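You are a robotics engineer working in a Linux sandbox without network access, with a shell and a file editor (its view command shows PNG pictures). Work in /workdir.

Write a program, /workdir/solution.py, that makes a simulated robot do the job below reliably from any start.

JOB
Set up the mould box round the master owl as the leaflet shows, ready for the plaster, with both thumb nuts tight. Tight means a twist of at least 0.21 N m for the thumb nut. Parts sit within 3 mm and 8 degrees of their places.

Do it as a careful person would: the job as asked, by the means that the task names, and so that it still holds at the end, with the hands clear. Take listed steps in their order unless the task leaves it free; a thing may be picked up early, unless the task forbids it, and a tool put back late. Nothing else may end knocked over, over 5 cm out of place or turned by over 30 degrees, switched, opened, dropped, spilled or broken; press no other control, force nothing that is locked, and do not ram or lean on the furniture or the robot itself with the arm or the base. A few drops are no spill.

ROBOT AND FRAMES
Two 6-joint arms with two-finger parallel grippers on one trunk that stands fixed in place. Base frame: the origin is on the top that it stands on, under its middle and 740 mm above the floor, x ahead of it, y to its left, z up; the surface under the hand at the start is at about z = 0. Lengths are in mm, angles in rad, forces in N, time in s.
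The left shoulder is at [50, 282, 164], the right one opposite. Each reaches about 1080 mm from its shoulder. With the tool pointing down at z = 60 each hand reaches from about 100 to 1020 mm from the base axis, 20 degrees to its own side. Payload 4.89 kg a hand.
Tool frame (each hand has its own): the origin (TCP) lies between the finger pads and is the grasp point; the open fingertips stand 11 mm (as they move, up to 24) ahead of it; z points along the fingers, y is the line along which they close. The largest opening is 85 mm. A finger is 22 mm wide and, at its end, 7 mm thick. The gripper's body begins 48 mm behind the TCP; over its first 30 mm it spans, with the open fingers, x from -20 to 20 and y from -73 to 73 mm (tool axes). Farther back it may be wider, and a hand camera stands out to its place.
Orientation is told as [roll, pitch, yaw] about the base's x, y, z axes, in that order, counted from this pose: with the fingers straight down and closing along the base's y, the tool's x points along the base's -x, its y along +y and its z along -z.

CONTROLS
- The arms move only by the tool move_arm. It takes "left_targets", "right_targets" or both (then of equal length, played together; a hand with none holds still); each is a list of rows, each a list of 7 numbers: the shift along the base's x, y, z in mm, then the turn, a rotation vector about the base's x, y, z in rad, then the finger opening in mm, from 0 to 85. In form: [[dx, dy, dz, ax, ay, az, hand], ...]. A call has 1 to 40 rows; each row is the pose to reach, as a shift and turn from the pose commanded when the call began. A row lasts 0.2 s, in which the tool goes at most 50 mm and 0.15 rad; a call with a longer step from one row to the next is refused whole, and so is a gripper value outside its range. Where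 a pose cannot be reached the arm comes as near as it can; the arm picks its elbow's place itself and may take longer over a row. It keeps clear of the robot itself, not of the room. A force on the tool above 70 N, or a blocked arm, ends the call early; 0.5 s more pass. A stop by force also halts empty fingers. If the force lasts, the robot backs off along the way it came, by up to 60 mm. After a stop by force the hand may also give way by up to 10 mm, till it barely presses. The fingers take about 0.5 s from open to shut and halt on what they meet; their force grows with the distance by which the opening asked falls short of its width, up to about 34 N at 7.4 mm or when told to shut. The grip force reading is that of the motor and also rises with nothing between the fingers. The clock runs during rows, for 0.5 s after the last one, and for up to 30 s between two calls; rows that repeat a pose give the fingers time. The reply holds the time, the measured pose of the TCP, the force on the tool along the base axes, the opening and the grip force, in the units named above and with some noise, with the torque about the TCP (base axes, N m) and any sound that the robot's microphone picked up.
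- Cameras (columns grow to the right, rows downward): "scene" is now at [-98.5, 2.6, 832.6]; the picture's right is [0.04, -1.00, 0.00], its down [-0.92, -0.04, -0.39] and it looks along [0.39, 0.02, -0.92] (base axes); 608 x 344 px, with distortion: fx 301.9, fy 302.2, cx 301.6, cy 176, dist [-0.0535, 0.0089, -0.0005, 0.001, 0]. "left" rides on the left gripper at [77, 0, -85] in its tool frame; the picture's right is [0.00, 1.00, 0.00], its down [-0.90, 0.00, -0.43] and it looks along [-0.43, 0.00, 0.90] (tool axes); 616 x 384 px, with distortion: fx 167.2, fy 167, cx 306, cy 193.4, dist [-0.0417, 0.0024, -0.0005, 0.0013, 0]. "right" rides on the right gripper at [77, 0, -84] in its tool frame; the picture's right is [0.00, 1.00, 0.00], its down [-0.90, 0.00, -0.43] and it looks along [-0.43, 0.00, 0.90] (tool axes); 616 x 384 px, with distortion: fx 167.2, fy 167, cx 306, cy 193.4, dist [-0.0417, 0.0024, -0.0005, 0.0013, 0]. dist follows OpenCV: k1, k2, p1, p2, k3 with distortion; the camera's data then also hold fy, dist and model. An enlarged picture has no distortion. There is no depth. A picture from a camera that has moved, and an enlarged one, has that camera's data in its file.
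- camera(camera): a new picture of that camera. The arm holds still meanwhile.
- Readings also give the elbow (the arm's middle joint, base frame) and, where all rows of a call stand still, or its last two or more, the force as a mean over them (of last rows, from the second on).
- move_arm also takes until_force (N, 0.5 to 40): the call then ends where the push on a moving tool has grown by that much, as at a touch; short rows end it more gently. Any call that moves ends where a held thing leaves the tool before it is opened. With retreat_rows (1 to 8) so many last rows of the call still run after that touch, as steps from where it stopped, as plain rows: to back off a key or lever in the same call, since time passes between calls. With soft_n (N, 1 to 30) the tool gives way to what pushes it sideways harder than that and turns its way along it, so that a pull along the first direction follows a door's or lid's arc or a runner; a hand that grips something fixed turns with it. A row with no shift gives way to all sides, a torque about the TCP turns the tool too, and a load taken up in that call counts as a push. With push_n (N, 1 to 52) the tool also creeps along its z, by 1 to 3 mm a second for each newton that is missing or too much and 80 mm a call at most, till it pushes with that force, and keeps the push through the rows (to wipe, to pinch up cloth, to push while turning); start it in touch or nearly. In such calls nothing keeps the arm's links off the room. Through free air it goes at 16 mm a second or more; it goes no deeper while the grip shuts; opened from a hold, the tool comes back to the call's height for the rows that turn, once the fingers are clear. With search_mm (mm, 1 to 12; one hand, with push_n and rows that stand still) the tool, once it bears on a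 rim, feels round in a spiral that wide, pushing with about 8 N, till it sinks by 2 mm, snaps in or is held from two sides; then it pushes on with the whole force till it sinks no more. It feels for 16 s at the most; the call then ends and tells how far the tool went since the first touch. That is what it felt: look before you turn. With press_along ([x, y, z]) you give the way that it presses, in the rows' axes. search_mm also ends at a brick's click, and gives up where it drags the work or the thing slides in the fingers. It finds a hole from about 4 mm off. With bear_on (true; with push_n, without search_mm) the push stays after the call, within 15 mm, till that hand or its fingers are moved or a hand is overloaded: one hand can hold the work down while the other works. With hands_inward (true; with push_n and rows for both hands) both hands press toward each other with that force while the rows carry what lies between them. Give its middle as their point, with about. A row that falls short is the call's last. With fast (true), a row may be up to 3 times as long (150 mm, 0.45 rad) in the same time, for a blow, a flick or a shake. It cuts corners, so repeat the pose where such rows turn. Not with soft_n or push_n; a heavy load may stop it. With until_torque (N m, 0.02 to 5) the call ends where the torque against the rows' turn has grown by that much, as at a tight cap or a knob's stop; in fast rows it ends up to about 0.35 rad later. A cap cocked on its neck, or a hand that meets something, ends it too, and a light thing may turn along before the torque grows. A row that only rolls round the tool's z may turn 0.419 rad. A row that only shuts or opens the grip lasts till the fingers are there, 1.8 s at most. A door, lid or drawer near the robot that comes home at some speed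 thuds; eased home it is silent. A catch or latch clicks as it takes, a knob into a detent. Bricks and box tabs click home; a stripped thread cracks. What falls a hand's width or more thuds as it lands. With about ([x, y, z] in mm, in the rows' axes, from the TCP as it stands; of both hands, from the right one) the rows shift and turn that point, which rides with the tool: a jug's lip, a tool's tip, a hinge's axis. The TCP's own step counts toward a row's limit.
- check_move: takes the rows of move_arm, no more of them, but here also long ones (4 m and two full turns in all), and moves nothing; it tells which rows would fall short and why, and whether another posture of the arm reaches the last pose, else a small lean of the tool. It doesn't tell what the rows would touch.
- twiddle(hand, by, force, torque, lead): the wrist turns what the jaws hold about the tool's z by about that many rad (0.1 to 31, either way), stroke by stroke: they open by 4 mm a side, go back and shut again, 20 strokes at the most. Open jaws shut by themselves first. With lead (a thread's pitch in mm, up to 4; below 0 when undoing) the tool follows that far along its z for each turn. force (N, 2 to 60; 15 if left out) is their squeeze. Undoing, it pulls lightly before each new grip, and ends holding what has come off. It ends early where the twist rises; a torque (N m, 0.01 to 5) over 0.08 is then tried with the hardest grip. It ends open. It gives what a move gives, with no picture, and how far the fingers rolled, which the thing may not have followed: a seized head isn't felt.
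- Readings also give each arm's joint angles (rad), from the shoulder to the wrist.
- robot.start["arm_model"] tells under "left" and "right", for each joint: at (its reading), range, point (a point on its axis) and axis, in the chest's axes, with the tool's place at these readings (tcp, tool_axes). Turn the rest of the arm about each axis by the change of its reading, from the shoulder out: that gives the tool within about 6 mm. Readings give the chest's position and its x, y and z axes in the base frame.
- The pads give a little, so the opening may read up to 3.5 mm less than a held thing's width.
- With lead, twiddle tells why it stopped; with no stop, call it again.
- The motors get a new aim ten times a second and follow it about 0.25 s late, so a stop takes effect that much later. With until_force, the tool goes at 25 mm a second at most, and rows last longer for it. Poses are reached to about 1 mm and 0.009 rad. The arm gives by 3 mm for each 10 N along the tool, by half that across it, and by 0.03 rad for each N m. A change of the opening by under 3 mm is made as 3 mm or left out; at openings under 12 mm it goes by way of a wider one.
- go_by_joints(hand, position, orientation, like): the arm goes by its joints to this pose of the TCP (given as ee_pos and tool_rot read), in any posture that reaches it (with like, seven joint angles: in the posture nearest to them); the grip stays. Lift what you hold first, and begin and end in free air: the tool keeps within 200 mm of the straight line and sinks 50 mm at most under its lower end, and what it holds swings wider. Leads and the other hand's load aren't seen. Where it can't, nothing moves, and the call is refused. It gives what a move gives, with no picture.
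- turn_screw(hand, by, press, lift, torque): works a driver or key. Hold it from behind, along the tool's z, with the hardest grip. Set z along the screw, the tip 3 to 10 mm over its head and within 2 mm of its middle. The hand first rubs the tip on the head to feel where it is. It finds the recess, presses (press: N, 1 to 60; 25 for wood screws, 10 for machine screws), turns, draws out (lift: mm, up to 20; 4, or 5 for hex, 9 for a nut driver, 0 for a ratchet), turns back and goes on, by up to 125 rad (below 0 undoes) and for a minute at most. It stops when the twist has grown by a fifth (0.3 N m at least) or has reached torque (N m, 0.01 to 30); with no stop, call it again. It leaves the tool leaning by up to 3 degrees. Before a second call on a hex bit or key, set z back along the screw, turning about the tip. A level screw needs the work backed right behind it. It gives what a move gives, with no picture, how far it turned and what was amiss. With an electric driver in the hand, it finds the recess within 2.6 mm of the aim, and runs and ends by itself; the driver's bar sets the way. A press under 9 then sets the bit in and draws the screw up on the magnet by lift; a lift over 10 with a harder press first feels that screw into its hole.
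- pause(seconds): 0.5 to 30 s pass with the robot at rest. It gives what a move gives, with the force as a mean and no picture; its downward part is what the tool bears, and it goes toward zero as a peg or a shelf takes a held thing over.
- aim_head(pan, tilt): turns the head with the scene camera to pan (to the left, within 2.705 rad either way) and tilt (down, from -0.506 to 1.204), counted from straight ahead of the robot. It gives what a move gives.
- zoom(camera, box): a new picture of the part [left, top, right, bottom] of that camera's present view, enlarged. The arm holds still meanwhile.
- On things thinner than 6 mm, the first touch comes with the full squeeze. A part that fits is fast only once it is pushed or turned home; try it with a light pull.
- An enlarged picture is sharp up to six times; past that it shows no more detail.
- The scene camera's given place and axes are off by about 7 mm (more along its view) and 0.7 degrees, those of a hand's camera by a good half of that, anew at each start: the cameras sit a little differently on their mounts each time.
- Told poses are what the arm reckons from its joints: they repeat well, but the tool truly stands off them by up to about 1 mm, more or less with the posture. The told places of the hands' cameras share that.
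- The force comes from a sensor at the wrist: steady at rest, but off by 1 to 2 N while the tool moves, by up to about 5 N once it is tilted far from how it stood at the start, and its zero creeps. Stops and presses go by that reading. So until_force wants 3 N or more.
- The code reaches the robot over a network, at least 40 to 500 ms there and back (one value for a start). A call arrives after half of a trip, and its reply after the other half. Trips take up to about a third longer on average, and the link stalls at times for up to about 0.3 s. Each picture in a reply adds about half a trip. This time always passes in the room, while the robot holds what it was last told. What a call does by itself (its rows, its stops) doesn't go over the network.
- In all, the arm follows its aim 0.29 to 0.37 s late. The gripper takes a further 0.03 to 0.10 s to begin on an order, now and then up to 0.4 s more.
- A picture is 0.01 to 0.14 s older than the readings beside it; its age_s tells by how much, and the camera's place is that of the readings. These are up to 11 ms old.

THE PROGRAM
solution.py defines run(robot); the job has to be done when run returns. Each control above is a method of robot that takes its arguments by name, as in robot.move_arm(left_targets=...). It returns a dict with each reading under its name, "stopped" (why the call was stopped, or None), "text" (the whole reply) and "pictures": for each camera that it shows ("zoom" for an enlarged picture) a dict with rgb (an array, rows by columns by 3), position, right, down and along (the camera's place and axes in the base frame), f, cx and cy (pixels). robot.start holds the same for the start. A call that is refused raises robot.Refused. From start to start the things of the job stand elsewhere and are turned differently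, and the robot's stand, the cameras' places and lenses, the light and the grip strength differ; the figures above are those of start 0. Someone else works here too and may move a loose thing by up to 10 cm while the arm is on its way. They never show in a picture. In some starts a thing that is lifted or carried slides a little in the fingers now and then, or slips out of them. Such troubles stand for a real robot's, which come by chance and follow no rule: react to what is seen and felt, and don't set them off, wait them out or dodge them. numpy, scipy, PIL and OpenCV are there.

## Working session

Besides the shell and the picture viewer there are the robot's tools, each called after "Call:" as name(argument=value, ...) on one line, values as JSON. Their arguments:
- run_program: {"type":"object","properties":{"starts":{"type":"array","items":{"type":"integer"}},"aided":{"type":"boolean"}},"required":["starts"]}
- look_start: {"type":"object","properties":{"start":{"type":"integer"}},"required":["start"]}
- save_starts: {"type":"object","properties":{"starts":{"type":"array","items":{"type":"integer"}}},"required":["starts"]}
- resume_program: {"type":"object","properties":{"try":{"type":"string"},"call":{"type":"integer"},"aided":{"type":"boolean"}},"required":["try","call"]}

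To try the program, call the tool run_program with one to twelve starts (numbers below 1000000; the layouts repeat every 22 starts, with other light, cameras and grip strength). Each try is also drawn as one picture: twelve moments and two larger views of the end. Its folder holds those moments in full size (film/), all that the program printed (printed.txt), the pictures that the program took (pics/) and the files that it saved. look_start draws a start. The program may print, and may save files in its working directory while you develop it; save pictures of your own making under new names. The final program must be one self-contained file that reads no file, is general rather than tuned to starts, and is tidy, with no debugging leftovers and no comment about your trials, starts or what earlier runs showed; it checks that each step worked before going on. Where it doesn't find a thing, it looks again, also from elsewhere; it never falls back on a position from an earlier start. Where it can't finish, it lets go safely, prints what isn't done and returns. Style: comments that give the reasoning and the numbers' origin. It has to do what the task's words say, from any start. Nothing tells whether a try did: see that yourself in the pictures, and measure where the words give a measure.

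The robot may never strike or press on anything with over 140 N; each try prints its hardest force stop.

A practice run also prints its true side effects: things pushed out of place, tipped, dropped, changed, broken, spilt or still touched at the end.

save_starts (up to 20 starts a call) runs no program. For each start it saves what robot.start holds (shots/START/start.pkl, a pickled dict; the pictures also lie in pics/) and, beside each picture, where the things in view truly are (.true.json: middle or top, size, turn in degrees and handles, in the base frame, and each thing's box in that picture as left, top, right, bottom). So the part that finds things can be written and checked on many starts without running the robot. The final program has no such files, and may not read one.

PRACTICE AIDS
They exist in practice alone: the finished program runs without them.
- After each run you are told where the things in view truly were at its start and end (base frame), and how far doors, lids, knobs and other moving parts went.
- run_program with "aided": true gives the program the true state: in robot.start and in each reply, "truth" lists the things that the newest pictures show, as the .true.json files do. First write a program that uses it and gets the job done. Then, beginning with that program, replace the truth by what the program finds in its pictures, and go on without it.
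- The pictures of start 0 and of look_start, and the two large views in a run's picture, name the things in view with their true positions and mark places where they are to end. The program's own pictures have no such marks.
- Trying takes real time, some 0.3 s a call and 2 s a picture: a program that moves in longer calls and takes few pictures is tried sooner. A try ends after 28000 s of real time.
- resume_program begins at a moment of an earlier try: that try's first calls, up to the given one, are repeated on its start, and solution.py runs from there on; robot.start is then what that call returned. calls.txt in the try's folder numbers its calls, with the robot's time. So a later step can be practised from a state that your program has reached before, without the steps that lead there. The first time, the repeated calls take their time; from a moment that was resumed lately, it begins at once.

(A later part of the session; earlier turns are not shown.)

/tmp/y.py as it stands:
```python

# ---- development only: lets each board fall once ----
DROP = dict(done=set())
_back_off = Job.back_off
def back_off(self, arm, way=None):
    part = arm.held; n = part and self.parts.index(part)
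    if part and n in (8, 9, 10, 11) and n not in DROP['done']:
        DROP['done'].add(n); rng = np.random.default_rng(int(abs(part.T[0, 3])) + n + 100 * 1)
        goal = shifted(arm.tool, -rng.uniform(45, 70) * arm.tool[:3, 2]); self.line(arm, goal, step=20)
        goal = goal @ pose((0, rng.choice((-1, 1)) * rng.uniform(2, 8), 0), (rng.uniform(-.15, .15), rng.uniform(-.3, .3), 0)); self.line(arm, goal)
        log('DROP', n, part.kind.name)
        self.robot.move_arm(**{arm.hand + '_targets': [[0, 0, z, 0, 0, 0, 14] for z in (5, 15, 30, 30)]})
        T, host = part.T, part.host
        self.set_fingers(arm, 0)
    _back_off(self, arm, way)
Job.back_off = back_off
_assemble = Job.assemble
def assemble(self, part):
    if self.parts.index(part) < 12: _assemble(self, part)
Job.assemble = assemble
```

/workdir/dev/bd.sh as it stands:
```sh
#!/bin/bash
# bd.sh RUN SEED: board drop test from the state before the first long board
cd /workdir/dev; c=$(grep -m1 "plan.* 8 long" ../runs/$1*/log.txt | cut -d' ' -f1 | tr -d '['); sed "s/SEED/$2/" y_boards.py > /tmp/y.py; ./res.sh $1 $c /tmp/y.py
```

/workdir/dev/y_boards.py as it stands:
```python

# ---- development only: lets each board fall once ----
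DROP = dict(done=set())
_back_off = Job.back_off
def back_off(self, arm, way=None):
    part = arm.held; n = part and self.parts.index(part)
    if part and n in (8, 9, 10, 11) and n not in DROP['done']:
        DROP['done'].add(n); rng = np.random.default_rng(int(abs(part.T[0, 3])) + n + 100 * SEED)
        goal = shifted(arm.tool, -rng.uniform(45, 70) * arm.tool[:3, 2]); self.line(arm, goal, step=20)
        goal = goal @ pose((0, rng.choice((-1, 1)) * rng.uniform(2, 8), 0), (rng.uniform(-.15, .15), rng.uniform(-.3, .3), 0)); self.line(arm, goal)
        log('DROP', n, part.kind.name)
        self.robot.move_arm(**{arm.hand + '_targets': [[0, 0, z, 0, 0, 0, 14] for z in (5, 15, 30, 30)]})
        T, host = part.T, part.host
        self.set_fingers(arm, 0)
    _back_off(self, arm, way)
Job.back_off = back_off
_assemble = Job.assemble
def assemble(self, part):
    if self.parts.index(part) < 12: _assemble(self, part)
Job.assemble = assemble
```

```bash
cd /workdir/dev; tail -n +261 i_job.py; cat res.sh dl.sh sm.sh lg.sh; ./bd.sh 026_start28 1
```

```text
            self.sight(arm, part)
            sure = part.T is not None and distance(part.T, expected) < 10
        else:
            raise Trouble(f"the {part.kind.name} does not stay put")
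        grip = self.close_on(arm, part, pick.grasp, tool)
        if part.kind is NUT and part.T[2, 3] > BOX_TOP:
            self.unscrew(arm)
        arm.held, arm.grip, arm.gripped, part.host = part, grip, max(pick.grasp.width, arm.width), None
        self.back_off(arm)
        return pick

    def close_on(self, arm, part, grasp, tool):
        """Goes in to the tool pose and shuts the fingers; returns the part's pose in the hand."""
        opening = arm.opening
        self.mishaps.append((arm, tool))
        self.line(arm, tool, until_force=5)
        if distance(arm.tool, tool) > 2.5:
            raise Trouble(f"the hand did not get down to the {part.kind.name}")
        self.set_fingers(arm, 0)
        if abs((width := arm.width) - grasp.width) > PAD_GIVE:
            self.set_fingers(arm, opening)
            raise Trouble(f"the fingers closed to {width} mm on the {part.kind.name}")
        self.mishaps.pop()
        # The pads have centred the part and turned it square to them.
        return shifted(inv(grasp.tool), (inv(arm.tool) @ tool)[:3, 3] * (1, 0, 1))

    def unblock(self, part):
        """A fallen board that leans on another is pushed along until its end stands out.
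        It gets a fresh look, as does any part on the table, which may not lie as it seemed to."""
        fallen = part.kind in BOARDS and not part.host and distance(part.T, self.seat_of(part)) > 30
        if shove := fallen and distance(part.T, self.rack.T) < 100 and self.shove_for(part):
            arm, stance, way = shove
            self.take_stance(arm, stance, 0)
            if not self.line(arm, stance.tool, until_force=4)["stopped"]:
                self.line(arm, shifted(stance.tool, way), step=5, until_force=5)
                self.line(arm, shifted(arm.tool, -5 * unit(way)))
            self.back_off(arm)
        if fallen or on_table(part):
            self.lose(part)

    def let_go(self, arm):
        arm.held = None
        self.set_fingers(arm, arm.gripped + RELEASE)

    def put_aside(self, arm):
        """Sets the held part down on the table, by feel where it cannot be made out in the hand."""
        part = arm.held
        target, stance = self.free_place(arm)
        self.take_stance(arm, stance)
        with contextlib.suppress(Trouble):
            self.sight_held(arm)
        self.line(arm, shifted(target, -3 * UP) @ inv(arm.grip), step=2.5, until_force=3)
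        self.let_go(arm)
        part.T = settled(target)
        self.back_off(arm)

    def hand_over(self, giver, stance, grasp, q):
        """Passes the held board to the other hand, which takes it as it is needed in the seat."""
        part, taker = giver.held, self.other(giver)
        self.take_stance(giver, stance)
        self.mishaps.append((taker, part.T @ grasp.tool))
        self.travel(taker, q, grasp.width + 32, then=[part.T @ grasp.tool])
        self.sight_held(giver, taker)
        self.mishaps.pop()
        try:
            taker.grip = self.close_on(taker, part, grasp, part.T @ grasp.tool)
            taker.held, taker.gripped = part, max(grasp.width, taker.width)
            self.let_go(giver)
        finally:
            self.back_off(giver if taker.held else taker)

    def regrip(self, arm):
        """A board that is held by its edges cannot be stood on the table, so the other hand takes it."""
        if meeting := arm.held.kind in BOARDS and not can_hold(inv(arm.grip), arm.gripped) and self.meeting(arm):
            self.hand_over(arm, *meeting)
        else:
            self.put_aside(arm)

    def line_up(self, arm):
        """Brings the held part to just above its guides, going by sight; returns its seat."""
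        part, kind = arm.held, arm.held.kind
        for height in (kind.entry + 7, kind.entry + 3):
            self.sight_base(arm)
            self.sight_held(arm)
            seat = kind.like(self.seat_of(part), part.T)
            self.move(arm, shifted(seat, height * UP) @ inv(arm.grip))
        return seat

    def insert(self, arm):
        """Lowers the held part into its seat. Where it bears on a rim it is lifted and tried
        a little to one side; rubbing it round instead would drag the loose boards over."""
        part, kind = arm.held, arm.held.kind
        home = shifted(self.line_up(arm), kind.drop * UP)
        for i, (x, y) in enumerate(BOARD_PECKS if kind in BOARDS else PECKS):
            if i:
                self.line(arm, home @ flat(x, y, 0, part.T[2, 3] - home[2, 3] + 3) @ inv(arm.grip))
            self.line(arm, home @ flat(x, y, 0, 0 if kind is OWL else -2.5) @ inv(arm.grip), step=2.5, until_force=5)
            if part.T[2, 3] - home[2, 3] < 2.5:
                return
        raise Trouble(f"the {kind.name} does not go in")

    def seat(self, arm):
        part = arm.held
        for squeeze in SQUEEZES:
            if stance := self.seating_stance(arm, part, inv(arm.grip), arm.gripped, squeeze):
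                break
        else:
            return self.regrip(arm)
        self.take_stance(arm, stance)
        self.insert(arm)
        if part.kind is NUT:
            self.tighten(arm)
        else:
            self.let_go(arm)
            part.T = shifted(part.T, -part.kind.drop * UP)
        self.back_off(arm, CLEAR * UP)
        self.check(arm, part)

    def tighten(self, arm):
        """Runs the nut down until it has twice in a row stood the twist asked for. The hand ends open."""
        part, arm.held, stands = arm.held, None, 0
        lowest = arm.tool[2, 3] - NUT.drop - 3      # any lower, and the nut has not followed the fingers
        for _ in range(7):                          # a call makes two and a half of the six turns
            reply = self.call("twiddle", hand=arm.hand, by=31, lead=PITCH, torque=TWIST)
            part.T, arm.opening = arm.tool @ arm.grip, arm.width
            stands = stands + 1 if "torque asked" in reply["text"] else 0
            if stands == 2:
                return
            if arm.tool[2, 3] < lowest:
                break
        raise Trouble("the thumb nut does not get tight")

    def unscrew(self, arm):
        """Takes a nut off its thread for a fresh start. The hand ends shut once the nut is free."""
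        width = arm.width
        for _ in range(5):
            self.call("twiddle", hand=arm.hand, by=-31, lead=-PITCH, force=30)
            if arm.width < width + 3:
                return
        arm.opening = arm.width
        raise Trouble("the thumb nut does not come off")

    def sits(self, arm, part):
        """Whether the part is seen in its seat; None if too little of it is seen to tell."""
        view = self.hand_view(arm, around(part, 6))
        seat = part.kind.like(self.seat_of(part), part.T)
        spin = 0.1 if part.kind is NUT else 0.03
        T, edges = best_fit(part.kind.shape, [seat, part.T, seat @ flat(0, 0, 2 * spin)], view,
                            (1.5, 1.5, 1.0, 0.03, 0.03, spin), 2.5, self.occluders(part), seat)
        if edges < 0.4:
            return None
        part.T, seat = T, part.kind.like(seat, T)
        # A little under the 3 mm and 8 degrees that are allowed, since sight errs too.
        return distance(T, seat) < 2.4 and angle(T, seat) < 0.11

    def look_over(self, part):
        """Takes a hand to where it sees a part on the base from elsewhere; returns that arm."""
        self.mishaps += [(arm, arm.tool) for arm in self.arms.values()]
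        arm = self.look_from_above(apply(part.T, part.kind.shape.middle), (120, 160))
        self.sight_base(arm)
        return arm

    def check(self, arm, part):
        self.sight_base(arm)
        if not (self.sits(arm, part) or self.sits(self.look_over(part), part)):
            raise Trouble(f"the {part.kind.name} is not in its place")
        part.host, part.berth = self.base, part.kind.like(part.seat, inv(self.base.T) @ part.T)

    def holder(self):
        return next((arm for arm in self.arms.values() if arm.held), None)

    def assemble(self, part):
        """Seats a part. After every third failure it is gripped afresh."""
        failures, to_seat, self.mishaps = 0, True, []
        for _ in range(14):
            try:
                if failures:
                    self.withdraw()
                if not self.holder():
                    to_seat = self.take(part).to_seat
                (self.seat if to_seat else self.regrip)(self.holder())
                if part.done:
                    return
                to_seat = True
            except Trouble as trouble:
                print(f"Trying again: {trouble}.")
                failures += 1
                to_seat = failures % 3 != 2
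        # A part that is all but seated and cannot be got at any more does not hinder the later steps.
        if self.holder() or part.T is None or distance(part.T, self.seat_of(part)) > 4:
            raise Trouble(f"the {part.kind.name} could not be seated")

    def prepare(self):
        self.first_look()
        for i, arm in enumerate(self.arms.values()):
            base, flip = retried(self.calibrate, arm)
            if i == 0:
                self.align_scene(base, flip)
            if self.missing():
                self.survey(self.scene_view(self.table_corners()))
        if self.missing():
            retried(self.search, self.parts)

    def finish(self):
        """Sets down whatever is still held, on a free place or else right where it is, and parks."""
        for step in (self.withdraw, self.set_down, self.lower, self.withdraw, self.park_both):
            with contextlib.suppress(Trouble):
                step()

    def set_down(self):
        if arm := self.holder():
            self.put_aside(arm)

    def lower(self):
        if arm := self.holder():
            self.line(arm, shifted(arm.tool, -arm.held.T[2, 3] * UP), until_force=4)
            self.let_go(arm)

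    def run(self):
        try:
            self.prepare()
            for part in self.parts:
                if not part.done:
                    self.assemble(part)
        except Trouble as trouble:
            print(f"Stopped: {trouble}.")
        finally:
            self.finish()
        left = [part.kind.name for part in self.parts if not part.done]
        print(f"Not in place: {', '.join(left)}." if left else "The mould box is set up, with both thumb nuts tight.")


def retried(step, *arguments):
    for _ in range(2):
        try:
            return step(*arguments)
        except Trouble as trouble:
            print(f"Trying again: {trouble}.")
    return step(*arguments)


def run(robot):
    Job(robot).run()
#!/bin/bash
# res.sh RUN CALL [extra files]: build a debug program that resumes from a saved state
f=$(ls /workdir/runs/$1*/state_$(printf %03d $2).pkl); echo "RESUME = '$f'" > /tmp/res.py; shift; shift; /workdir/dev/build.sh z_debug.py /tmp/res.py "$@"; echo $f
#!/bin/bash
# dl.sh RUN [from] [to]: the recovery story only
./lg.sh $1 $2 $3 | grep "DROP\|TROUBLE\|sight\|CHECK [0-9]\|survey\|free place\|meeting\|SHOVE\|fallen\|Error\|leant\|plan.*ASIDE\|PECKS [2-9]\|PECKS 1[0-9]" | grep -v "slipped out\|found \[\]" | sed "s/'open.*\], //; s/off seat.*//; s/ [0-9]*s\]/]/; s/ [0-9.]*s / /; s/'//g; s/array//; s/([^|()]*|[^()]*)//; s/-0\. /0 /g; s/\. / /g; s/\.\]/]/g; s/  */ /g; s/missing \[\]//; s/, down.*//" | awk '{k=$0; sub(/^[^ ]* /,"",k); if (k!=a && k!=b) print; b=a; a=k}' | grep -v "sight.*\[ *0 0 -1\] q \(1\|0.[89]\)" | cut -c1-110
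#!/bin/bash
# sm.sh RUN: troubles and worst checks of each start
for d in /workdir/runs/$1*; do echo "== $(basename $d) $(grep END $d/log.txt | cut -d' ' -f3-)"; grep "TROUBLE\|leant\|Error\|REFUSED\|heard" $d/log.txt | sed 's/ [0-9]*s\]/]/; s/move_arm.*|//' | cut -c1-130 | head -${N:-8}
python - $d <<'P'
import sys,re
L=open(sys.argv[1]+'/log.txt').read()
c=[(max(abs(float(x)) for x in m[2].split()),m[0],m[1]) for m in re.findall(r'CHECK (\d+) [a-z ]+ (\w+) \(([^|]*)\|',L)]
print('  worst check',max(c) if c else None,'pecks',[int(x) for x in re.findall(r'PECKS (\d+)',L) if int(x)>1],'aside',L.count('free place'))
P
done
#!/bin/bash
# lg.sh RUN [from call] [to call]: the log, shortened
cat /workdir/runs/$1*/log.txt | awk -v a=${2:-0} -v b=${3:-99999} '{ if (match($1,/^\[[0-9]+$/)) n=substr($1,2)+0; if (n>=a && n<=b) print }' | sed "s/move_arm //; s/stopped in //; s/'until_force'/uf/; s/, 'press_along': \[0, 0, -1\]//; s/the \(left\|right\) tool went since the first touch/went/; s/ (\(left\|right\) hand)//; s/   */ /g" | cut -c1-${W:-200}
built 0.5 s
2252 ../solution.py
/workdir/runs/026_start28/state_332.pkl
```

Call:
resume_program(try="026_start28", call=332, aided=true)

```text
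start 28: the program ran to its end; ended at 857 s after 237 calls; force stops 0; side effects: none; picture: runs/032_start28/film.png
truly, at the start (base frame, mm): mould base middle [331.0, -37.0, 57.0], turned -96.0 degrees; long mould board middle [349.0, 227.0, 41.0], turned -76.0 degrees; short mould board middle [259.0, 205.0, 37.0], turned -76.0 degrees; long mould board middle [393.0, 238.0, 41.0], turned -76.0 degrees; short mould board middle [304.0, 216.0, 37.0], turned -76.0 degrees; clay bed half middle [192.0, -488.0, 8.0], turned -107.0 degrees; clay bed half middle [253.0, -297.0, 8.0], turned -93.0 degrees; master owl middle [170.0, -92.0, 19.0], turned 59.0 degrees; register stud middle [572.0, -429.0, 12.0], turned 39.0 degrees; register stud middle [455.0, -27.0, 12.0], turned -47.0 degrees; register stud middle [84.0, -162.0, 12.0], turned 100.0 degrees; register stud middle [468.0, -88.0, 12.0], turned -59.0 degrees; clamp claw middle [334.0, -280.0, 9.0], turned 48.0 degrees; clamp claw middle [341.0, -468.0, 9.0], turned -109.0 degrees; thumb nut middle [197.0, 143.0, 9.0], turned 11.0 degrees; thumb nut middle [458.0, 147.0, 9.0], turned -72.0 degrees
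truly, at the end (base frame, mm): mould base middle [331.0, -37.0, 57.0], turned -96.0 degrees; long mould board middle [281.0, -32.0, 49.0], turned -96.0 degrees; short mould board middle [339.0, 37.0, 53.0], turned 174.0 degrees; long mould board middle [381.0, -42.0, 49.0], turned 84.0 degrees; short mould board middle [324.0, -110.0, 53.0], turned 174.0 degrees; clay bed half middle [309.0, -35.0, 30.0], turned -96.0 degrees; clay bed half middle [354.0, -39.0, 30.0], turned -96.0 degrees; master owl middle [332.0, -26.0, 41.0], turned -95.0 degrees; pouring plug middle [326.0, -86.0, 35.0], turned -96.0 degrees; register stud middle [360.0, -90.0, 40.0], turned 71.0 degrees; register stud middle [294.0, -83.0, 40.0], turned -20.0 degrees; register stud middle [370.0, 14.0, 40.0], turned 54.0 degrees; register stud middle [304.0, 20.0, 40.0], turned -60.0 degrees; clamp claw middle [334.0, -280.0, 9.0], turned 48.0 degrees; clamp claw middle [341.0, -468.0, 9.0], turned -109.0 degrees; thumb nut middle [194.0, 139.0, 9.0], turned 16.0 degrees
Not in place: claw, claw, thumb nut, thumb nut.
[569] END 857 s xxxxxxxxxxxx....
```

```bash
cd /workdir/dev; ./dl.sh 032; ./bd.sh 026_start31 2
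```

```text
[341] DROP 8 long board
[346] fallen (([445.63, 253.63, 14.12]), array([0 , 0.97, 0.25])) q 0.87
[346] survey found [(long board, 415, 239)] 
[346] plan 8 long board [415 239 23] (left, lean, 0.25, ASIDE
[351] sight long board [0 0.96 0.27] q 0.99
[351] plan 8 long board [414 237 23] (left, lean, 0.28, ASIDE
[356] meeting (np.float64(21.6), ([448.64, 42.41, 218.06]), array([ 0.5 , 0 , -0.87]))
[384] CHECK 8 long board True e 0.94
[387] sight long board [-0.01 0 -1 ] q 0.95
[397] fallen (([327.44, 210.04, 41.66]), array([-0.01, 0.79, -0.61])) q 0.69
[397] survey found [(long board, 354, 217)] 
[397] plan 9 long board [354 217 20] (right, lean, 0.45, ASIDE
[400] sight long board [0 0.75 -0.67] q 0.89
[400] plan 9 long board [354 217 16] (right, lean, 0.33, ASIDE
[403] TROUBLE the hand did not get down to the long board
[404] plan 9 long board [354 217 16] (left, lean, 0.84, ASIDE
[409] sight long board [ 0 0.75 -0.66] q 0.84
[409] plan 9 long board [353 215 16] (left, lean, 0.85, ASIDE
[414] free place [329.64 358.39 0 ]
[442] CHECK 9 long board True e 0.98
[456] survey found [(rack, 315, 217), (short board, 294, 213), (short board, 249, 202)] 
[456] sight short board [0 0.01 -1 ] q 0.00
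[459] sight short board [ 0 -0.19 -0.98] q 0.99
[469] DROP 10 short board
[474] fallen (([295.11, 162.51, 24.57]), array([0.03, 1 , 0.04])) q 0.76
[474] survey found [(short board, 325, 169)] 
[474] plan 10 short board [325 169 26] (right, lean, 0.33, ASIDE
[477] sight short board [0.02 1 0.01] q 0.93
[477] plan 10 short board [325 169 24] (right, lean, 0.32, ASIDE
[482] meeting (np.float64(17.7), ([371.62, 47 , 200.73]), array([-0.26, 0 , -0.97]))
[511] CHECK 10 short board True e 0.97
[518] sight short board [0 -0.19 -0.98] q 1.00
[524] DROP 11 short board
[529] fallen (([163.42, 189.57, 10.63]), array([0.12, 0.99, 0.03])) q 0.88
[529] survey found [(short board, 192, 202)] 
[529] plan 11 short board [192 202 11] (right, lean, 0.13, ASIDE
[532] sight short board [0.14 0.99 0.01] q 0.96
[532] plan 11 short board [192 200 14] (right, lean, 0.14, ASIDE
[537] meeting (np.float64(13.6), ([375.2 , 45.71, 291.47]), array([-0.26, 0 , -0.97]))
[566] CHECK 11 short board True e 0.99
built 0.6 s
2252 ../solution.py
/workdir/runs/026_start31/state_259.pkl
```

Call:
resume_program(try="026_start31", call=259, aided=true)

```text
start 31: the program ran to its end; ended at 758 s after 255 calls; force stops 0; side effects: none; picture: runs/033_start31/film.png
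truly, at the start (base frame, mm): mould base middle [321.0, -32.0, 57.0], turned -91.0 degrees; long mould board middle [432.0, 251.0, 41.0], turned -95.0 degrees; short mould board middle [341.0, 258.0, 37.0], turned -95.0 degrees; long mould board middle [478.0, 247.0, 41.0], turned -95.0 degrees; short mould board middle [387.0, 255.0, 37.0], turned -95.0 degrees; clay bed half middle [93.0, -211.0, 8.0], turned -11.0 degrees; clay bed half middle [326.0, -303.0, 8.0], turned 17.0 degrees; master owl middle [496.0, -468.0, 19.0], turned 89.0 degrees; pouring plug middle [16.0, -286.0, 13.0], turned -84.0 degrees; register stud middle [484.0, -29.0, 12.0], turned 25.0 degrees; register stud middle [379.0, -374.0, 12.0], turned 116.0 degrees; register stud middle [369.0, -529.0, 12.0], turned -129.0 degrees; register stud middle [293.0, -391.0, 12.0], turned -165.0 degrees; clamp claw middle [186.0, -54.0, 9.0], turned 59.0 degrees; thumb nut middle [146.0, 92.0, 9.0], turned -75.0 degrees; thumb nut middle [110.0, 216.0, 9.0], turned -12.0 degrees
truly, at the end (base frame, mm): mould base middle [321.0, -32.0, 57.0], turned -91.0 degrees; long mould board middle [271.0, -32.0, 49.0], turned -90.0 degrees; short mould board middle [322.0, 41.0, 53.0], turned 179.0 degrees; long mould board middle [371.0, -33.0, 49.0], turned -90.0 degrees; short mould board middle [320.0, -106.0, 53.0], turned -1.0 degrees; clay bed half middle [299.0, -32.0, 30.0], turned -90.0 degrees; clay bed half middle [344.0, -33.0, 30.0], turned -91.0 degrees; master owl middle [320.0, -19.0, 41.0], turned -90.0 degrees; pouring plug middle [321.0, -83.0, 35.0], turned -91.0 degrees; register stud middle [355.0, 21.0, 40.0], turned 12.0 degrees; register stud middle [353.0, -83.0, 40.0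], turned -29.0 degrees; register stud middle [288.0, -82.0, 40.0], turned -97.0 degrees; register stud middle [289.0, 22.0, 40.0], turned -133.0 degrees; clamp claw middle [186.0, -54.0, 9.0], turned 59.0 degrees; clamp claw middle [223.0, -442.0, 9.0], turned -161.0 degrees; thumb nut middle [146.0, 92.0, 9.0], turned -75.0 degrees
Not in place: claw, claw, thumb nut, thumb nut.
[514] END 758 s xxxxxxxxxxxx....
```

```bash
cd /workdir/dev; ./dl.sh 033; ./bd.sh 026_start32 3
```

```text
[270] DROP 8 long board
[275] fallen (([466.76, 278.96, 36.17]), array([ 0.11, 0.51, -0.86])) q 0.54
[275] survey found [(long board, 484, 274)] 
[275] plan 8 long board [484 274 6] (right, lean, 0.54, ASIDE
[282] sight long board [ 0.11 0.5 -0.86] q 0.95
[282] plan 8 long board [478 277 10] (right, lean, 0.54, ASIDE
[287] free place [538.58 324.56 0 ]
[320] PECKS 2
[324] CHECK 8 long board True e 0.96
[327] sight long board [-0.01 -0.19 -0.98] q 0.86
[327] plan 9 long board [428 250 5] (right, lean, 0.19, ASIDE
[333] DROP 9 long board
[338] fallen (([402.03, 231.88, 37.57]), array([-0.01, 0.74, -0.67])) q 0.83
[338] survey found [(long board, 428, 230)] 
[338] plan 9 long board [428 230 14] (right, lean, 0.54, ASIDE
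[341] sight long board [0 0.74 -0.67] q 0.90
[341] plan 9 long board [427 230 15] (right, lean, 0.54, ASIDE
[344] TROUBLE the hand did not get down to the long board
[345] plan 9 long board [427 230 15] (right, lean, 0.84, ASIDE
[350] sight long board [ 0.01 0.75 -0.66] q 0.80
[350] plan 9 long board [428 231 16] (right, lean, 0.85, ASIDE
[355] free place [268.58 234.56 0 ]
[367] sight long board [0 0.01 -1 ] q 0.93
[385] CHECK 9 long board True e 0.94
[403] survey found [(rack, 382, 251), (short board, 360, 252), (short board, 314, 255)] 
[403] sight short board [0 0 -1] q 0.00
[406] sight short board [ 0 0.01 -1 ] q 0.93
[412] DROP 10 short board
[417] fallen (([363.05, 201.33, 0.29]), array([0.56, 0.82, 0.09])) q 0.67
[417] survey found [(short board, 394, 204)] 
[417] plan 10 short board [394 204 3] (left, lean, 0.35, ASIDE
[420] sight short board LOST q 0.46
[423] fallen (([361.76, 207.52, 16.12]), array([-0.23, 0.97, 0.06])) q 0.93
[423] survey found [(short board, 393, 209)] 
[423] plan 10 short board [393 209 18] (left, lean, 0.24, ASIDE
[426] sight short board [-0.21 0.98 0.05] q 0.96
[426] plan 10 short board [392 209 20] (left, lean, 0.21, ASIDE
[431] meeting (np.float64(13.0), ([425.4 , -9.82, 208.75]), array([-0.26, 0 , -0.97]))
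[460] CHECK 10 short board True e 0.99
[463] sight short board [ 0 -0.19 -0.98] q 1.00
[469] DROP 11 short board
[474] fallen (([249.54, 224.37, 4.2 ]), array([ 0 , 1 , -0.02])) q 0.97
[474] survey found [(short board, 280, 227)] 
[474] plan 11 short board [280 227 3] (right, lean, 0.02, ASIDE
[477] sight short board [0 1 -0.01] q 0.98
[477] plan 11 short board [281 227 3] (right, lean, 0.01, ASIDE
[482] meeting (np.float64(14.1), ([374.43, 46.08, 291.99]), array([-0.26, 0 , -0.97]))
[511] CHECK 11 short board True e 0.99
built 1.1 s
2252 ../solution.py
/workdir/runs/026_start32/state_265.pkl
```

Call:
resume_program(try="026_start32", call=265, aided=true)

```text
start 32: the program ran to its end; ended at 730 s after 173 calls; force stops 0; side effects: none; picture: runs/034_start32/film.png
truly, at the start (base frame, mm): mould base middle [330.0, -28.0, 57.0], turned -82.0 degrees; long mould board middle [368.0, 230.0, 41.0], turned -106.0 degrees; short mould board middle [280.0, 256.0, 37.0], turned -106.0 degrees; long mould board middle [412.0, 217.0, 41.0], turned -106.0 degrees; short mould board middle [324.0, 243.0, 37.0], turned -106.0 degrees; clay bed half middle [116.0, -226.0, 8.0], turned -178.0 degrees; clay bed half middle [268.0, -298.0, 8.0], turned -84.0 degrees; master owl middle [370.0, -239.0, 19.0], turned 91.0 degrees; pouring plug middle [185.0, -108.0, 13.0], turned 126.0 degrees; register stud middle [459.0, -158.0, 12.0], turned 127.0 degrees; register stud middle [332.0, -370.0, 12.0], turned 0.0 degrees; register stud middle [339.0, -338.0, 12.0], turned 79.0 degrees; clamp claw middle [373.0, -448.0, 9.0], turned -26.0 degrees; clamp claw middle [215.0, -492.0, 9.0], turned -150.0 degrees; thumb nut middle [220.0, 327.0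, 9.0], turned 90.0 degrees; thumb nut middle [143.0, 217.0, 9.0], turned 0.0 degrees
truly, at the end (base frame, mm): mould base middle [330.0, -28.0, 57.0], turned -82.0 degrees; long mould board middle [281.0, -36.0, 49.0], turned -82.0 degrees; short mould board middle [319.0, 44.0, 53.0], turned 8.0 degrees; long mould board middle [380.0, -22.0, 49.0], turned -82.0 degrees; short mould board middle [340.0, -102.0, 53.0], turned -172.0 degrees; clay bed half middle [307.0, -32.0, 30.0], turned -82.0 degrees; clay bed half middle [352.0, -25.0, 30.0], turned -82.0 degrees; master owl middle [329.0, -16.0, 41.0], turned -83.0 degrees; pouring plug middle [337.0, -78.0, 35.0], turned -82.0 degrees; register stud middle [304.0, -83.0, 40.0], turned -30.0 degrees; register stud middle [356.0, 30.0, 40.0], turned 121.0 degrees; register stud middle [290.0, 20.0, 40.0], turned 26.0 degrees; register stud middle [369.0, -74.0, 40.0], turned 30.0 degrees; clamp claw middle [373.0, -448.0, 9.0], turned -26.0 degrees; clamp claw middle [215.0, -492.0, 9.0], turned -150.0 degrees; thumb nut middle [220.0, 327.0, 9.0], turned 90.0 degrees
Not in place: claw, claw, thumb nut, thumb nut.
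[438] END 730 s xxxxxxxxxxxx....
```

```bash
cd /workdir/dev; ./dl.sh 034; ./bd.sh 026_start23 4
```

```text
[274] DROP 8 long board
[279] fallen (([462.81, 212.54, 14.67]), array([0 , 0.96, 0.27])) q 0.82
[279] survey found [(long board, 431, 224)] 
[279] plan 8 long board [431 224 24] (left, lean, 0.27, ASIDE
[282] sight long board [0 0.96 0.28] q 0.97
[282] plan 8 long board [432 225 24] (left, lean, 0.29, ASIDE
[287] meeting (np.float64(21.5), ([560.45, 28.65, 298.9 ]), array([-0.5 , 0 , -0.87]))
[313] CHECK 8 long board True e 0.95
[322] DROP 9 long board
[327] fallen (([374.82, 240.85, 34.37]), array([-0.05, 0.04, -1 ])) q 0.88
[327] survey found [(long board, 377, 242)] 
[330] sight long board [-0.02 0.06 -1 ] q 0.87
[346] PECKS 2
[350] CHECK 9 long board True e 1.00
[353] sight short board [ 0 0.01 -1 ] q 0.99
[359] DROP 10 short board
[364] fallen (([329.87, 265.26, 35.57]), array([-0.01, 0.19, -0.98])) q 0.97
[364] survey found [(short board, 336, 264)] 
[367] sight short board [-0.01 0.19 -0.98] q 1.00
[386] CHECK 10 short board True e 1.00
[395] DROP 11 short board
[400] fallen (([305.29, 204.12, 19.67]), array([ 0.23, 0.97, -0.04])) q 0.92
[400] survey found [(short board, 275, 212)] 
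[400] plan 11 short board [275 212 18] (right, lean, 0.24, ASIDE
[403] sight short board [ 0.23 0.97 -0.03] q 0.98
[403] plan 11 short board [276 212 19] (right, lean, 0.23, ASIDE
[408] meeting (np.float64(18.0), ([371.08, 65.34, 205 ]), array([-0.26, 0 , -0.97]))
[435] CHECK 11 short board True e 0.99
built 1.5 s
2252 ../solution.py
/workdir/runs/026_start23/state_255.pkl
```

Call:
resume_program(try="026_start23", call=255, aided=true)

```text
start 23: the program ran to its end; ended at 655 s after 206 calls; force stops 0; side effects: none; picture: runs/035_start23/film.png
truly, at the start (base frame, mm): mould base middle [253.0, 99.0, 57.0], turned -85.0 degrees; long mould board middle [327.0, 341.0, 41.0], turned -74.0 degrees; short mould board middle [239.0, 315.0, 37.0], turned -74.0 degrees; long mould board middle [372.0, 353.0, 41.0], turned -74.0 degrees; short mould board middle [283.0, 328.0, 37.0], turned -74.0 degrees; clay bed half middle [110.0, -84.0, 8.0], turned 14.0 degrees; clay bed half middle [116.0, -242.0, 8.0], turned 36.0 degrees; master owl middle [389.0, 139.0, 19.0], turned 80.0 degrees; pouring plug middle [116.0, 10.0, 13.0], turned -150.0 degrees; register stud middle [246.0, -399.0, 12.0], turned 30.0 degrees; register stud middle [405.0, -13.0, 12.0], turned 44.0 degrees; clamp claw middle [334.0, -255.0, 9.0], turned -110.0 degrees; clamp claw middle [300.0, -349.0, 9.0], turned -99.0 degrees; thumb nut middle [104.0, 216.0, 9.0], turned -66.0 degrees; thumb nut middle [34.0, 171.0, 9.0], turned 21.0 degrees; mould leaflet middle [564.0, 68.0, 133.0], turned -94.0 degrees
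truly, at the end (base frame, mm): mould base middle [253.0, 99.0, 57.0], turned -85.0 degrees; long mould board middle [203.0, 95.0, 49.0], turned 95.0 degrees; short mould board middle [247.0, 173.0, 53.0], turned -175.0 degrees; long mould board middle [302.0, 104.0, 49.0], turned 95.0 degrees; short mould board middle [259.0, 26.0, 53.0], turned 5.0 degrees; clay bed half middle [230.0, 97.0, 30.0], turned -85.0 degrees; clay bed half middle [275.0, 101.0, 30.0], turned -85.0 degrees; master owl middle [251.0, 109.0, 41.0], turned -86.0 degrees; pouring plug middle [258.0, 48.0, 35.0], turned -85.0 degrees; register stud middle [281.0, 155.0, 40.0], turned -123.0 degrees; register stud middle [224.0, 46.0, 40.0], turned -4.0 degrees; register stud middle [290.0, 52.0, 40.0], turned 47.0 degrees; register stud middle [216.0, 149.0, 40.0], turned 50.0 degrees; clamp claw middle [334.0, -255.0, 9.0], turned -110.0 degrees; clamp claw middle [300.0, -349.0, 9.0], turned -99.0 degrees; thumb nut middle [104.0, 216.0, 9.0], turned -66.0 degrees
Not in place: claw, claw, thumb nut, thumb nut.
[461] END 655 s xxxxxxxxxxxx....
```

```bash
cd /workdir/dev; ./dl.sh 035; ./bd.sh 026_start7 5
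```

```text
[264] DROP 8 long board
[269] fallen (([411 , 371.47, 13.88]), array([-0.02, 0.96, 0.29])) q 0.83
[269] survey found [(long board, 379, 363)] 
[269] plan 8 long board [379 363 24] (left, lean, 0.3, ASIDE
[272] sight long board [0 0.95 0.3 ] q 0.99
[272] plan 8 long board [379 362 26] (left, lean, 0.31, ASIDE
[277] meeting (np.float64(21.6), ([437.58, -9.98, 294.46]), array([ 0.26, 0 , -0.97]))
[305] CHECK 8 long board True e 0.95
[308] sight long board [ 0 0.01 -1 ] q 1.00
[314] DROP 9 long board
[319] fallen (([331.57, 356.03, 70.14]), array([ 0.08, -0.02, -1 ])) q 0.78
[319] survey found [(long board, 332, 353)] 
[322] sight long board LOST q 0.74
[325] fallen (([330.15, 361.08, 52.56]), array([ 0., 0., -1])) q 0.80
[325] survey found [(long board, 330, 361)] 
[348] CHECK 9 long board True e 1.00
[359] DROP 10 short board
[364] fallen (([322.23, 297.05, 19.78]), array([0.24, 0.97, 0.04])) q 0.94
[364] survey found [(short board, 291, 294)] 
[364] plan 10 short board [291 294 21] (right, lean, 0.24, ASIDE
[367] sight short board [0.22 0.97 0.04] q 0.98
[367] plan 10 short board [292 294 21] (right, lean, 0.23, ASIDE
[372] meeting (np.float64(17.3), ([389.14, -65.61, 205.06]), array([-0.26, 0 , -0.97]))
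[403] CHECK 10 short board True e 0.99
[406] sight short board [ 0 0.01 -1 ] q 1.00
[412] DROP 11 short board
[417] fallen (([198.4 , 277.39, 18.53]), array([0.16, 0.98, 0.1 ])) q 0.88
[417] survey found [(short board, 222, 297)] 
[417] plan 11 short board [222 297 22] (right, lean, 0.19, ASIDE
[424] sight short board [0.17 0.98 0.09] q 0.97
[424] plan 11 short board [222 297 21] (right, lean, 0.2, ASIDE
[429] meeting (np.float64(12.6), ([385.99, -46.14, 212.35]), array([-0.26, 0 , -0.97]))
[458] CHECK 11 short board True e 1.00
built 0.7 s
2252 ../solution.py
/workdir/runs/026_start7/state_261.pkl
```

Call:
resume_program(try="026_start7", call=261, aided=true)

```text
start 7: the program ran to its end; ended at 749 s after 225 calls; force stops 0; side effects: none; picture: runs/036_start7/film.png
truly, at the start (base frame, mm): mould base middle [151.0, 96.0, 57.0], turned 91.0 degrees; long mould board middle [413.0, 276.0, 41.0], turned -80.0 degrees; short mould board middle [322.0, 260.0, 37.0], turned -80.0 degrees; long mould board middle [458.0, 284.0, 41.0], turned -80.0 degrees; short mould board middle [367.0, 268.0, 37.0], turned -80.0 degrees; clay bed half middle [67.0, -132.0, 8.0], turned 110.0 degrees; clay bed half middle [347.0, -196.0, 8.0], turned -123.0 degrees; master owl middle [434.0, 30.0, 19.0], turned 133.0 degrees; pouring plug middle [326.0, 3.0, 13.0], turned 146.0 degrees; register stud middle [455.0, -66.0, 12.0], turned 123.0 degrees; register stud middle [258.0, -309.0, 12.0], turned 164.0 degrees; register stud middle [386.0, -43.0, 12.0], turned -89.0 degrees; clamp claw middle [89.0, -279.0, 9.0], turned -148.0 degrees; clamp claw middle [505.0, -372.0, 9.0], turned -100.0 degrees; mould leaflet middle [610.0, 86.0, 133.0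], turned -88.0 degrees; stud block middle [442.0, -195.0, 8.0], turned -90.0 degrees
truly, at the end (base frame, mm): mould base middle [151.0, 96.0, 57.0], turned 91.0 degrees; long mould board middle [201.0, 97.0, 49.0], turned -89.0 degrees; short mould board middle [150.0, 171.0, 53.0], turned 1.0 degrees; long mould board middle [101.0, 96.0, 49.0], turned 91.0 degrees; short mould board middle [152.0, 23.0, 53.0], turned -179.0 degrees; clay bed half middle [174.0, 97.0, 30.0], turned 91.0 degrees; clay bed half middle [129.0, 96.0, 30.0], turned 91.0 degrees; master owl middle [151.0, 85.0, 41.0], turned 92.0 degrees; pouring plug middle [150.0, 147.0, 35.0], turned 91.0 degrees; register stud middle [119.0, 42.0, 40.0], turned 154.0 degrees; register stud middle [184.0, 147.0, 40.0], turned 157.0 degrees; register stud middle [118.0, 146.0, 40.0], turned 170.0 degrees; register stud middle [185.0, 42.0, 40.0], turned -60.0 degrees; clamp claw middle [89.0, -279.0, 9.0], turned -148.0 degrees; clamp claw middle [505.0, -372.0, 9.0], turned -100.0 degrees; board rack middle [384.0, 272.0, 9.0], turned -80.0 degrees
Not in place: claw, claw, thumb nut, thumb nut.
[486] END 749 s xxxxxxxxxxxx....
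```

```bash
cd /workdir/dev; ./dl.sh 036; cp -r /workdir/dev/[a-i]_*.py bak3/ ; ./bd.sh 026_start30 6
```

```text
[270] DROP 8 long board
[275] fallen (([434.13, 285.33, 39.79]), array([0 , 0.74, -0.68])) q 0.54
[275] survey found [(long board, 460, 290)] 
[275] SHOVE (right, ([453.6 , 170.97, 59.27]), array([-9.23, 54.22, 0 ]))
[281] TROUBLE no hand could get at the long board
[285] fallen (([426.17, 333.07, 37.29]), array([ 0.13, 0.74, -0.66])) q 0.75
[285] survey found [(long board, 452, 334)] 
[285] plan 8 long board [452 334 14] (left, lean, 0.74, ASIDE
[292] sight long board [ 0.13 0.74 -0.66] q 0.96
[292] plan 8 long board [454 332 14] (left, lean, 0.74, ASIDE
[297] meeting (np.float64(20.6), ([450.51, 30.34, 208.85]), array([ 0., 0., -1]))
[323] CHECK 8 long board True e 0.87
[326] sight long board [0 -0.2 -0.98] q 0.89
[332] DROP 9 long board
[337] fallen (([393.54, 251.62, 39.2 ]), array([0 , 0.74, -0.67])) q 0.68
[337] survey found [(long board, 419, 256)] 
[337] plan 9 long board [419 256 16] (right, lean, 0.83, ASIDE
[340] sight long board [ 0.01 0.75 -0.66] q 0.85
[340] plan 9 long board [419 256 15] (right, lean, 0.85, ASIDE
[345] free place [362.93 128.01 0 ]
[355] sight long board [ 0.01 0 -1 ] q 0.85
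[371] PECKS 2
[375] CHECK 9 long board True e 0.96
[393] survey found [(rack, 291, 258), (short board, 316, 258), (short board, 362, 266)] 
[393] sight short board [ 0 0 -1] q 0.00
[402] DROP 10 short board
[407] fallen (([321.5 , 314.29, 37.02]), array([-0.14, 0.54, -0.83])) q 0.82
[407] survey found [(short board, 305, 308)] 
[407] plan 10 short board [305 308 11] (left, lean, 0.59, ASIDE
[410] sight short board [-0.14 0.55 -0.83] q 0.95
[410] plan 10 short board [304 309 12] (left, lean, 0.6, ASIDE
[415] free place [332.93 398.01 0 ]
[447] CHECK 10 short board True e 1.00
[450] sight short board [ 0 -0.17 -0.99] q 1.00
[456] DROP 11 short board
[461] fallen (([384.33, 197.38, 42.07]), array([-0.17, 0.01, -0.99])) q 0.95
[461] survey found [(short board, 384, 203)] 
[464] sight short board [-0.17 0.02 -0.99] q 1.00
[483] CHECK 11 short board True e 1.00
built 1.3 s
2252 ../solution.py
/workdir/runs/026_start30/state_314.pkl
```

Call:
resume_program(try="026_start30", call=314, aided=true)

```text
start 30: the program ran to its end; ended at 688 s after 54 calls; force stops 0; side effects: none; picture: runs/037_start30/film.png
truly, at the start (base frame, mm): mould base middle [306.0, -55.0, 57.0], turned -90.0 degrees; long mould board middle [389.0, 222.0, 41.0], turned -91.0 degrees; short mould board middle [297.0, 224.0, 37.0], turned -91.0 degrees; long mould board middle [435.0, 221.0, 41.0], turned -91.0 degrees; short mould board middle [343.0, 223.0, 37.0], turned -91.0 degrees; clay bed half middle [275.0, -285.0, 8.0], turned -99.0 degrees; clay bed half middle [75.0, -187.0, 8.0], turned 160.0 degrees; master owl middle [347.0, -422.0, 19.0], turned -176.0 degrees; pouring plug middle [170.0, -374.0, 13.0], turned 99.0 degrees; register stud middle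 [212.0, -390.0, 12.0], turned 4.0 degrees; register stud middle [430.0, -134.0, 12.0], turned -157.0 degrees; register stud middle [416.0, -3.0, 12.0], turned -93.0 degrees; register stud middle [614.0, -251.0, 12.0], turned -12.0 degrees; clamp claw middle [142.0, -3.0, 9.0], turned -135.0 degrees; clamp claw middle [177.0, -302.0, 9.0], turned 171.0 degrees; thumb nut middle [98.0, 64.0, 9.0], turned 102.0 degrees
truly, at the end (base frame, mm): mould base middle [306.0, -55.0, 57.0], turned -90.0 degrees; long mould board middle [383.0, 222.0, 41.0], turned -91.0 degrees; short mould board middle [297.0, 224.0, 37.0], turned -91.0 degrees; long mould board middle [431.0, 232.0, 22.0], turned -89.0 degrees; short mould board middle [343.0, 223.0, 37.0], turned -91.0 degrees; clay bed half middle [284.0, -55.0, 30.0], turned -90.0 degrees; clay bed half middle [329.0, -55.0, 30.0], turned -90.0 degrees; master owl middle [307.0, -44.0, 41.0], turned -91.0 degrees; pouring plug middle [306.0, -106.0, 35.0], turned -90.0 degrees; register stud middle [340.0, -105.0, 40.0], turned -60.0 degrees; register stud middle [273.0, -1.0, 40.0], turned 112.0 degrees; register stud middle [340.0, -1.0, 40.0], turned -8.0 degrees; clamp claw middle [142.0, -3.0, 9.0], turned -135.0 degrees; thumb nut middle [98.0, 64.0, 9.0], turned 102.0 degrees; thumb nut middle [92.0, 195.0, 9.0], turned 137.0 degrees; mould leaflet middle [594.0, 84.0, 133.0], turned -95.0 degrees
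Stopped: the long board could not be seated.
Not in place: long board, long board, short board, short board, claw, claw, thumb nut, thumb nut.
[368] END 687 s xxxxxxxx........
```

```bash
cd /workdir/dev; W=170 ./lg.sh 037 | head -60; ls ../runs/037*/ | grep jpg
```

```text
[314 0s] plan 0.4s 8 long board [436. 221. 6.] ('left', 'lean', 0.0, 'open', 24, 'park', [-0.05, 1.6], 'seat', 'down', array([-0., 0., -1.]))
[317 502s] sight long board (-0.80 -0.51 -0.14 | 1 -1 1)[-0. -0. -1.] q 1.00
[317 502s] plan 0.4s 8 long board [436. 222. 6.] ('left', 'lean', 0.0, 'open', 24, 'park', [-0.05, 1.6], 'seat', 'down', array([-0., -0., -1.]))
[320 509s] {uf: 5} z 78.60 F [-0.5, -0.2, 0.4] M [0.0, -0.07, 0.03] w 24.6 | 
[321 510s] grip 8.2 30.4 [-0.6, 0.2, 0.5]
[323 514s] DROP 8 long board
[325 517s] TROUBLE the long board slipped out of the hand
[325 517s] look_at [449.26 236.66 0. ]
[328 520s] fallen 8.6s (array([432.1 , 233.91, 19.29]), array([-0.02, 1. , -0.01])) q 0.81
[328 520s] survey 8.7s found [('long board', 467, 235)] missing []
[328 520s] plan 2.1s 8 long board [467. 235. 19.] None
[328 520s] TROUBLE no hand could get at the long board
[328 520s] look_at [467.09 234.85 0. ]
[331 533s] fallen 8.4s (array([432.36, 233.81, 19.5 ]), array([-0.02, 1. , -0. ])) q 0.78
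[331 533s] survey 8.5s found [('long board', 467, 235)] missing []
[331 533s] plan 2.1s 8 long board [467. 235. 19.] None
[331 533s] TROUBLE no hand could get at the long board
[331 533s] look_at [467.35 234.69 0. ]
[334 546s] fallen 8.3s (array([432.12, 233.95, 19.29]), array([-0.01, 1. , -0. ])) q 0.78
[334 546s] survey 8.4s found [('long board', 467, 235)] missing []
[334 546s] plan 2.0s 8 long board [467. 235. 19.] None
[334 546s] TROUBLE no hand could get at the long board
[334 546s] look_at [467.1 234.84 0. ]
[337 559s] fallen 8.4s (array([432.32, 233.9 , 19.36]), array([-0.02, 1. , -0. ])) q 0.77
[337 559s] survey 8.4s found [('long board', 467, 235)] missing []
[337 559s] plan 2.1s 8 long board [467. 235. 19.] None
[337 559s] TROUBLE no hand could get at the long board
[337 559s] look_at [467.31 234.77 0. ]
[340 572s] fallen 7.5s (array([432.35, 233.8 , 19.14]), array([-0.02, 1. , 0. ])) q 0.77
[340 572s] survey 7.6s found [('long board', 467, 235)] missing []
[340 572s] plan 2.0s 8 long board [467. 235. 19.] None
[340 572s] TROUBLE no hand could get at the long board
[340 572s] look_at [467.34 234.69 0. ]
[343 584s] fallen 8.5s (array([432.43, 233.79, 19.23]), array([-0.02, 1. , -0. ])) q 0.78
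[343 584s] survey 8.5s found [('long board', 467, 235)] missing []
[343 584s] plan 2.0s 8 long board [467. 235. 19.] None
[343 584s] TROUBLE no hand could get at the long board
[343 584s] look_at [467.42 234.67 0. ]
[346 597s] fallen 7.4s (array([432.48, 233.81, 19.13]), array([-0.02, 1. , -0. ])) q 0.78
[346 597s] survey 7.4s found [('long board', 467, 235)] missing []
[346 597s] plan 1.9s 8 long board [467. 235. 19.] None
[346 597s] TROUBLE no hand could get at the long board
[346 597s] look_at [467.47 234.69 0. ]
[349 608s] fallen 7.2s (array([432.16, 234.03, 19.46]), array([-0.02, 1. , -0. ])) q 0.79
[349 608s] survey 7.2s found [('long board', 467, 235)] missing []
[349 608s] plan 2.0s 8 long board [467. 235. 19.] None
[349 608s] TROUBLE no hand could get at the long board
[349 608s] look_at [467.15 234.9 0. ]
[352 620s] fallen 8.4s (array([432.25, 233.8 , 19.14]), array([-0.02, 1. , -0. ])) q 0.79
[352 620s] survey 8.5s found [('long board', 467, 235)] missing []
[352 620s] plan 1.9s 8 long board [467. 235. 19.] None
[352 620s] TROUBLE no hand could get at the long board
[352 620s] look_at [467.24 234.7 0. ]
[355 633s] fallen 7.8s (array([432.09, 233.91, 19.31]), array([-0.02, 1. , -0. ])) q 0.77
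[355 633s] survey 7.9s found [('long board', 467, 235)] missing []
[355 633s] plan 2.0s 8 long board [467. 235. 19.] None
[355 633s] TROUBLE no hand could get at the long board
[355 633s] look_at [467.08 234.8 0. ]
[358 645s] fallen 8.1s (array([432.37, 233.86, 19.09]), array([-0.02, 1. , -0. ])) q 0.78
[358 645s] survey 8.2s found [('long board', 467, 235)] missing []
d317_sight_long_board.jpg
d328_survey.jpg
d331_survey.jpg
d334_survey.jpg
d337_survey.jpg
d340_survey.jpg
d343_survey.jpg
d346_survey.jpg
d349_survey.jpg
d352_survey.jpg
d355_survey.jpg
d358_survey.jpg
d361_survey.jpg
d364_survey.jpg
```

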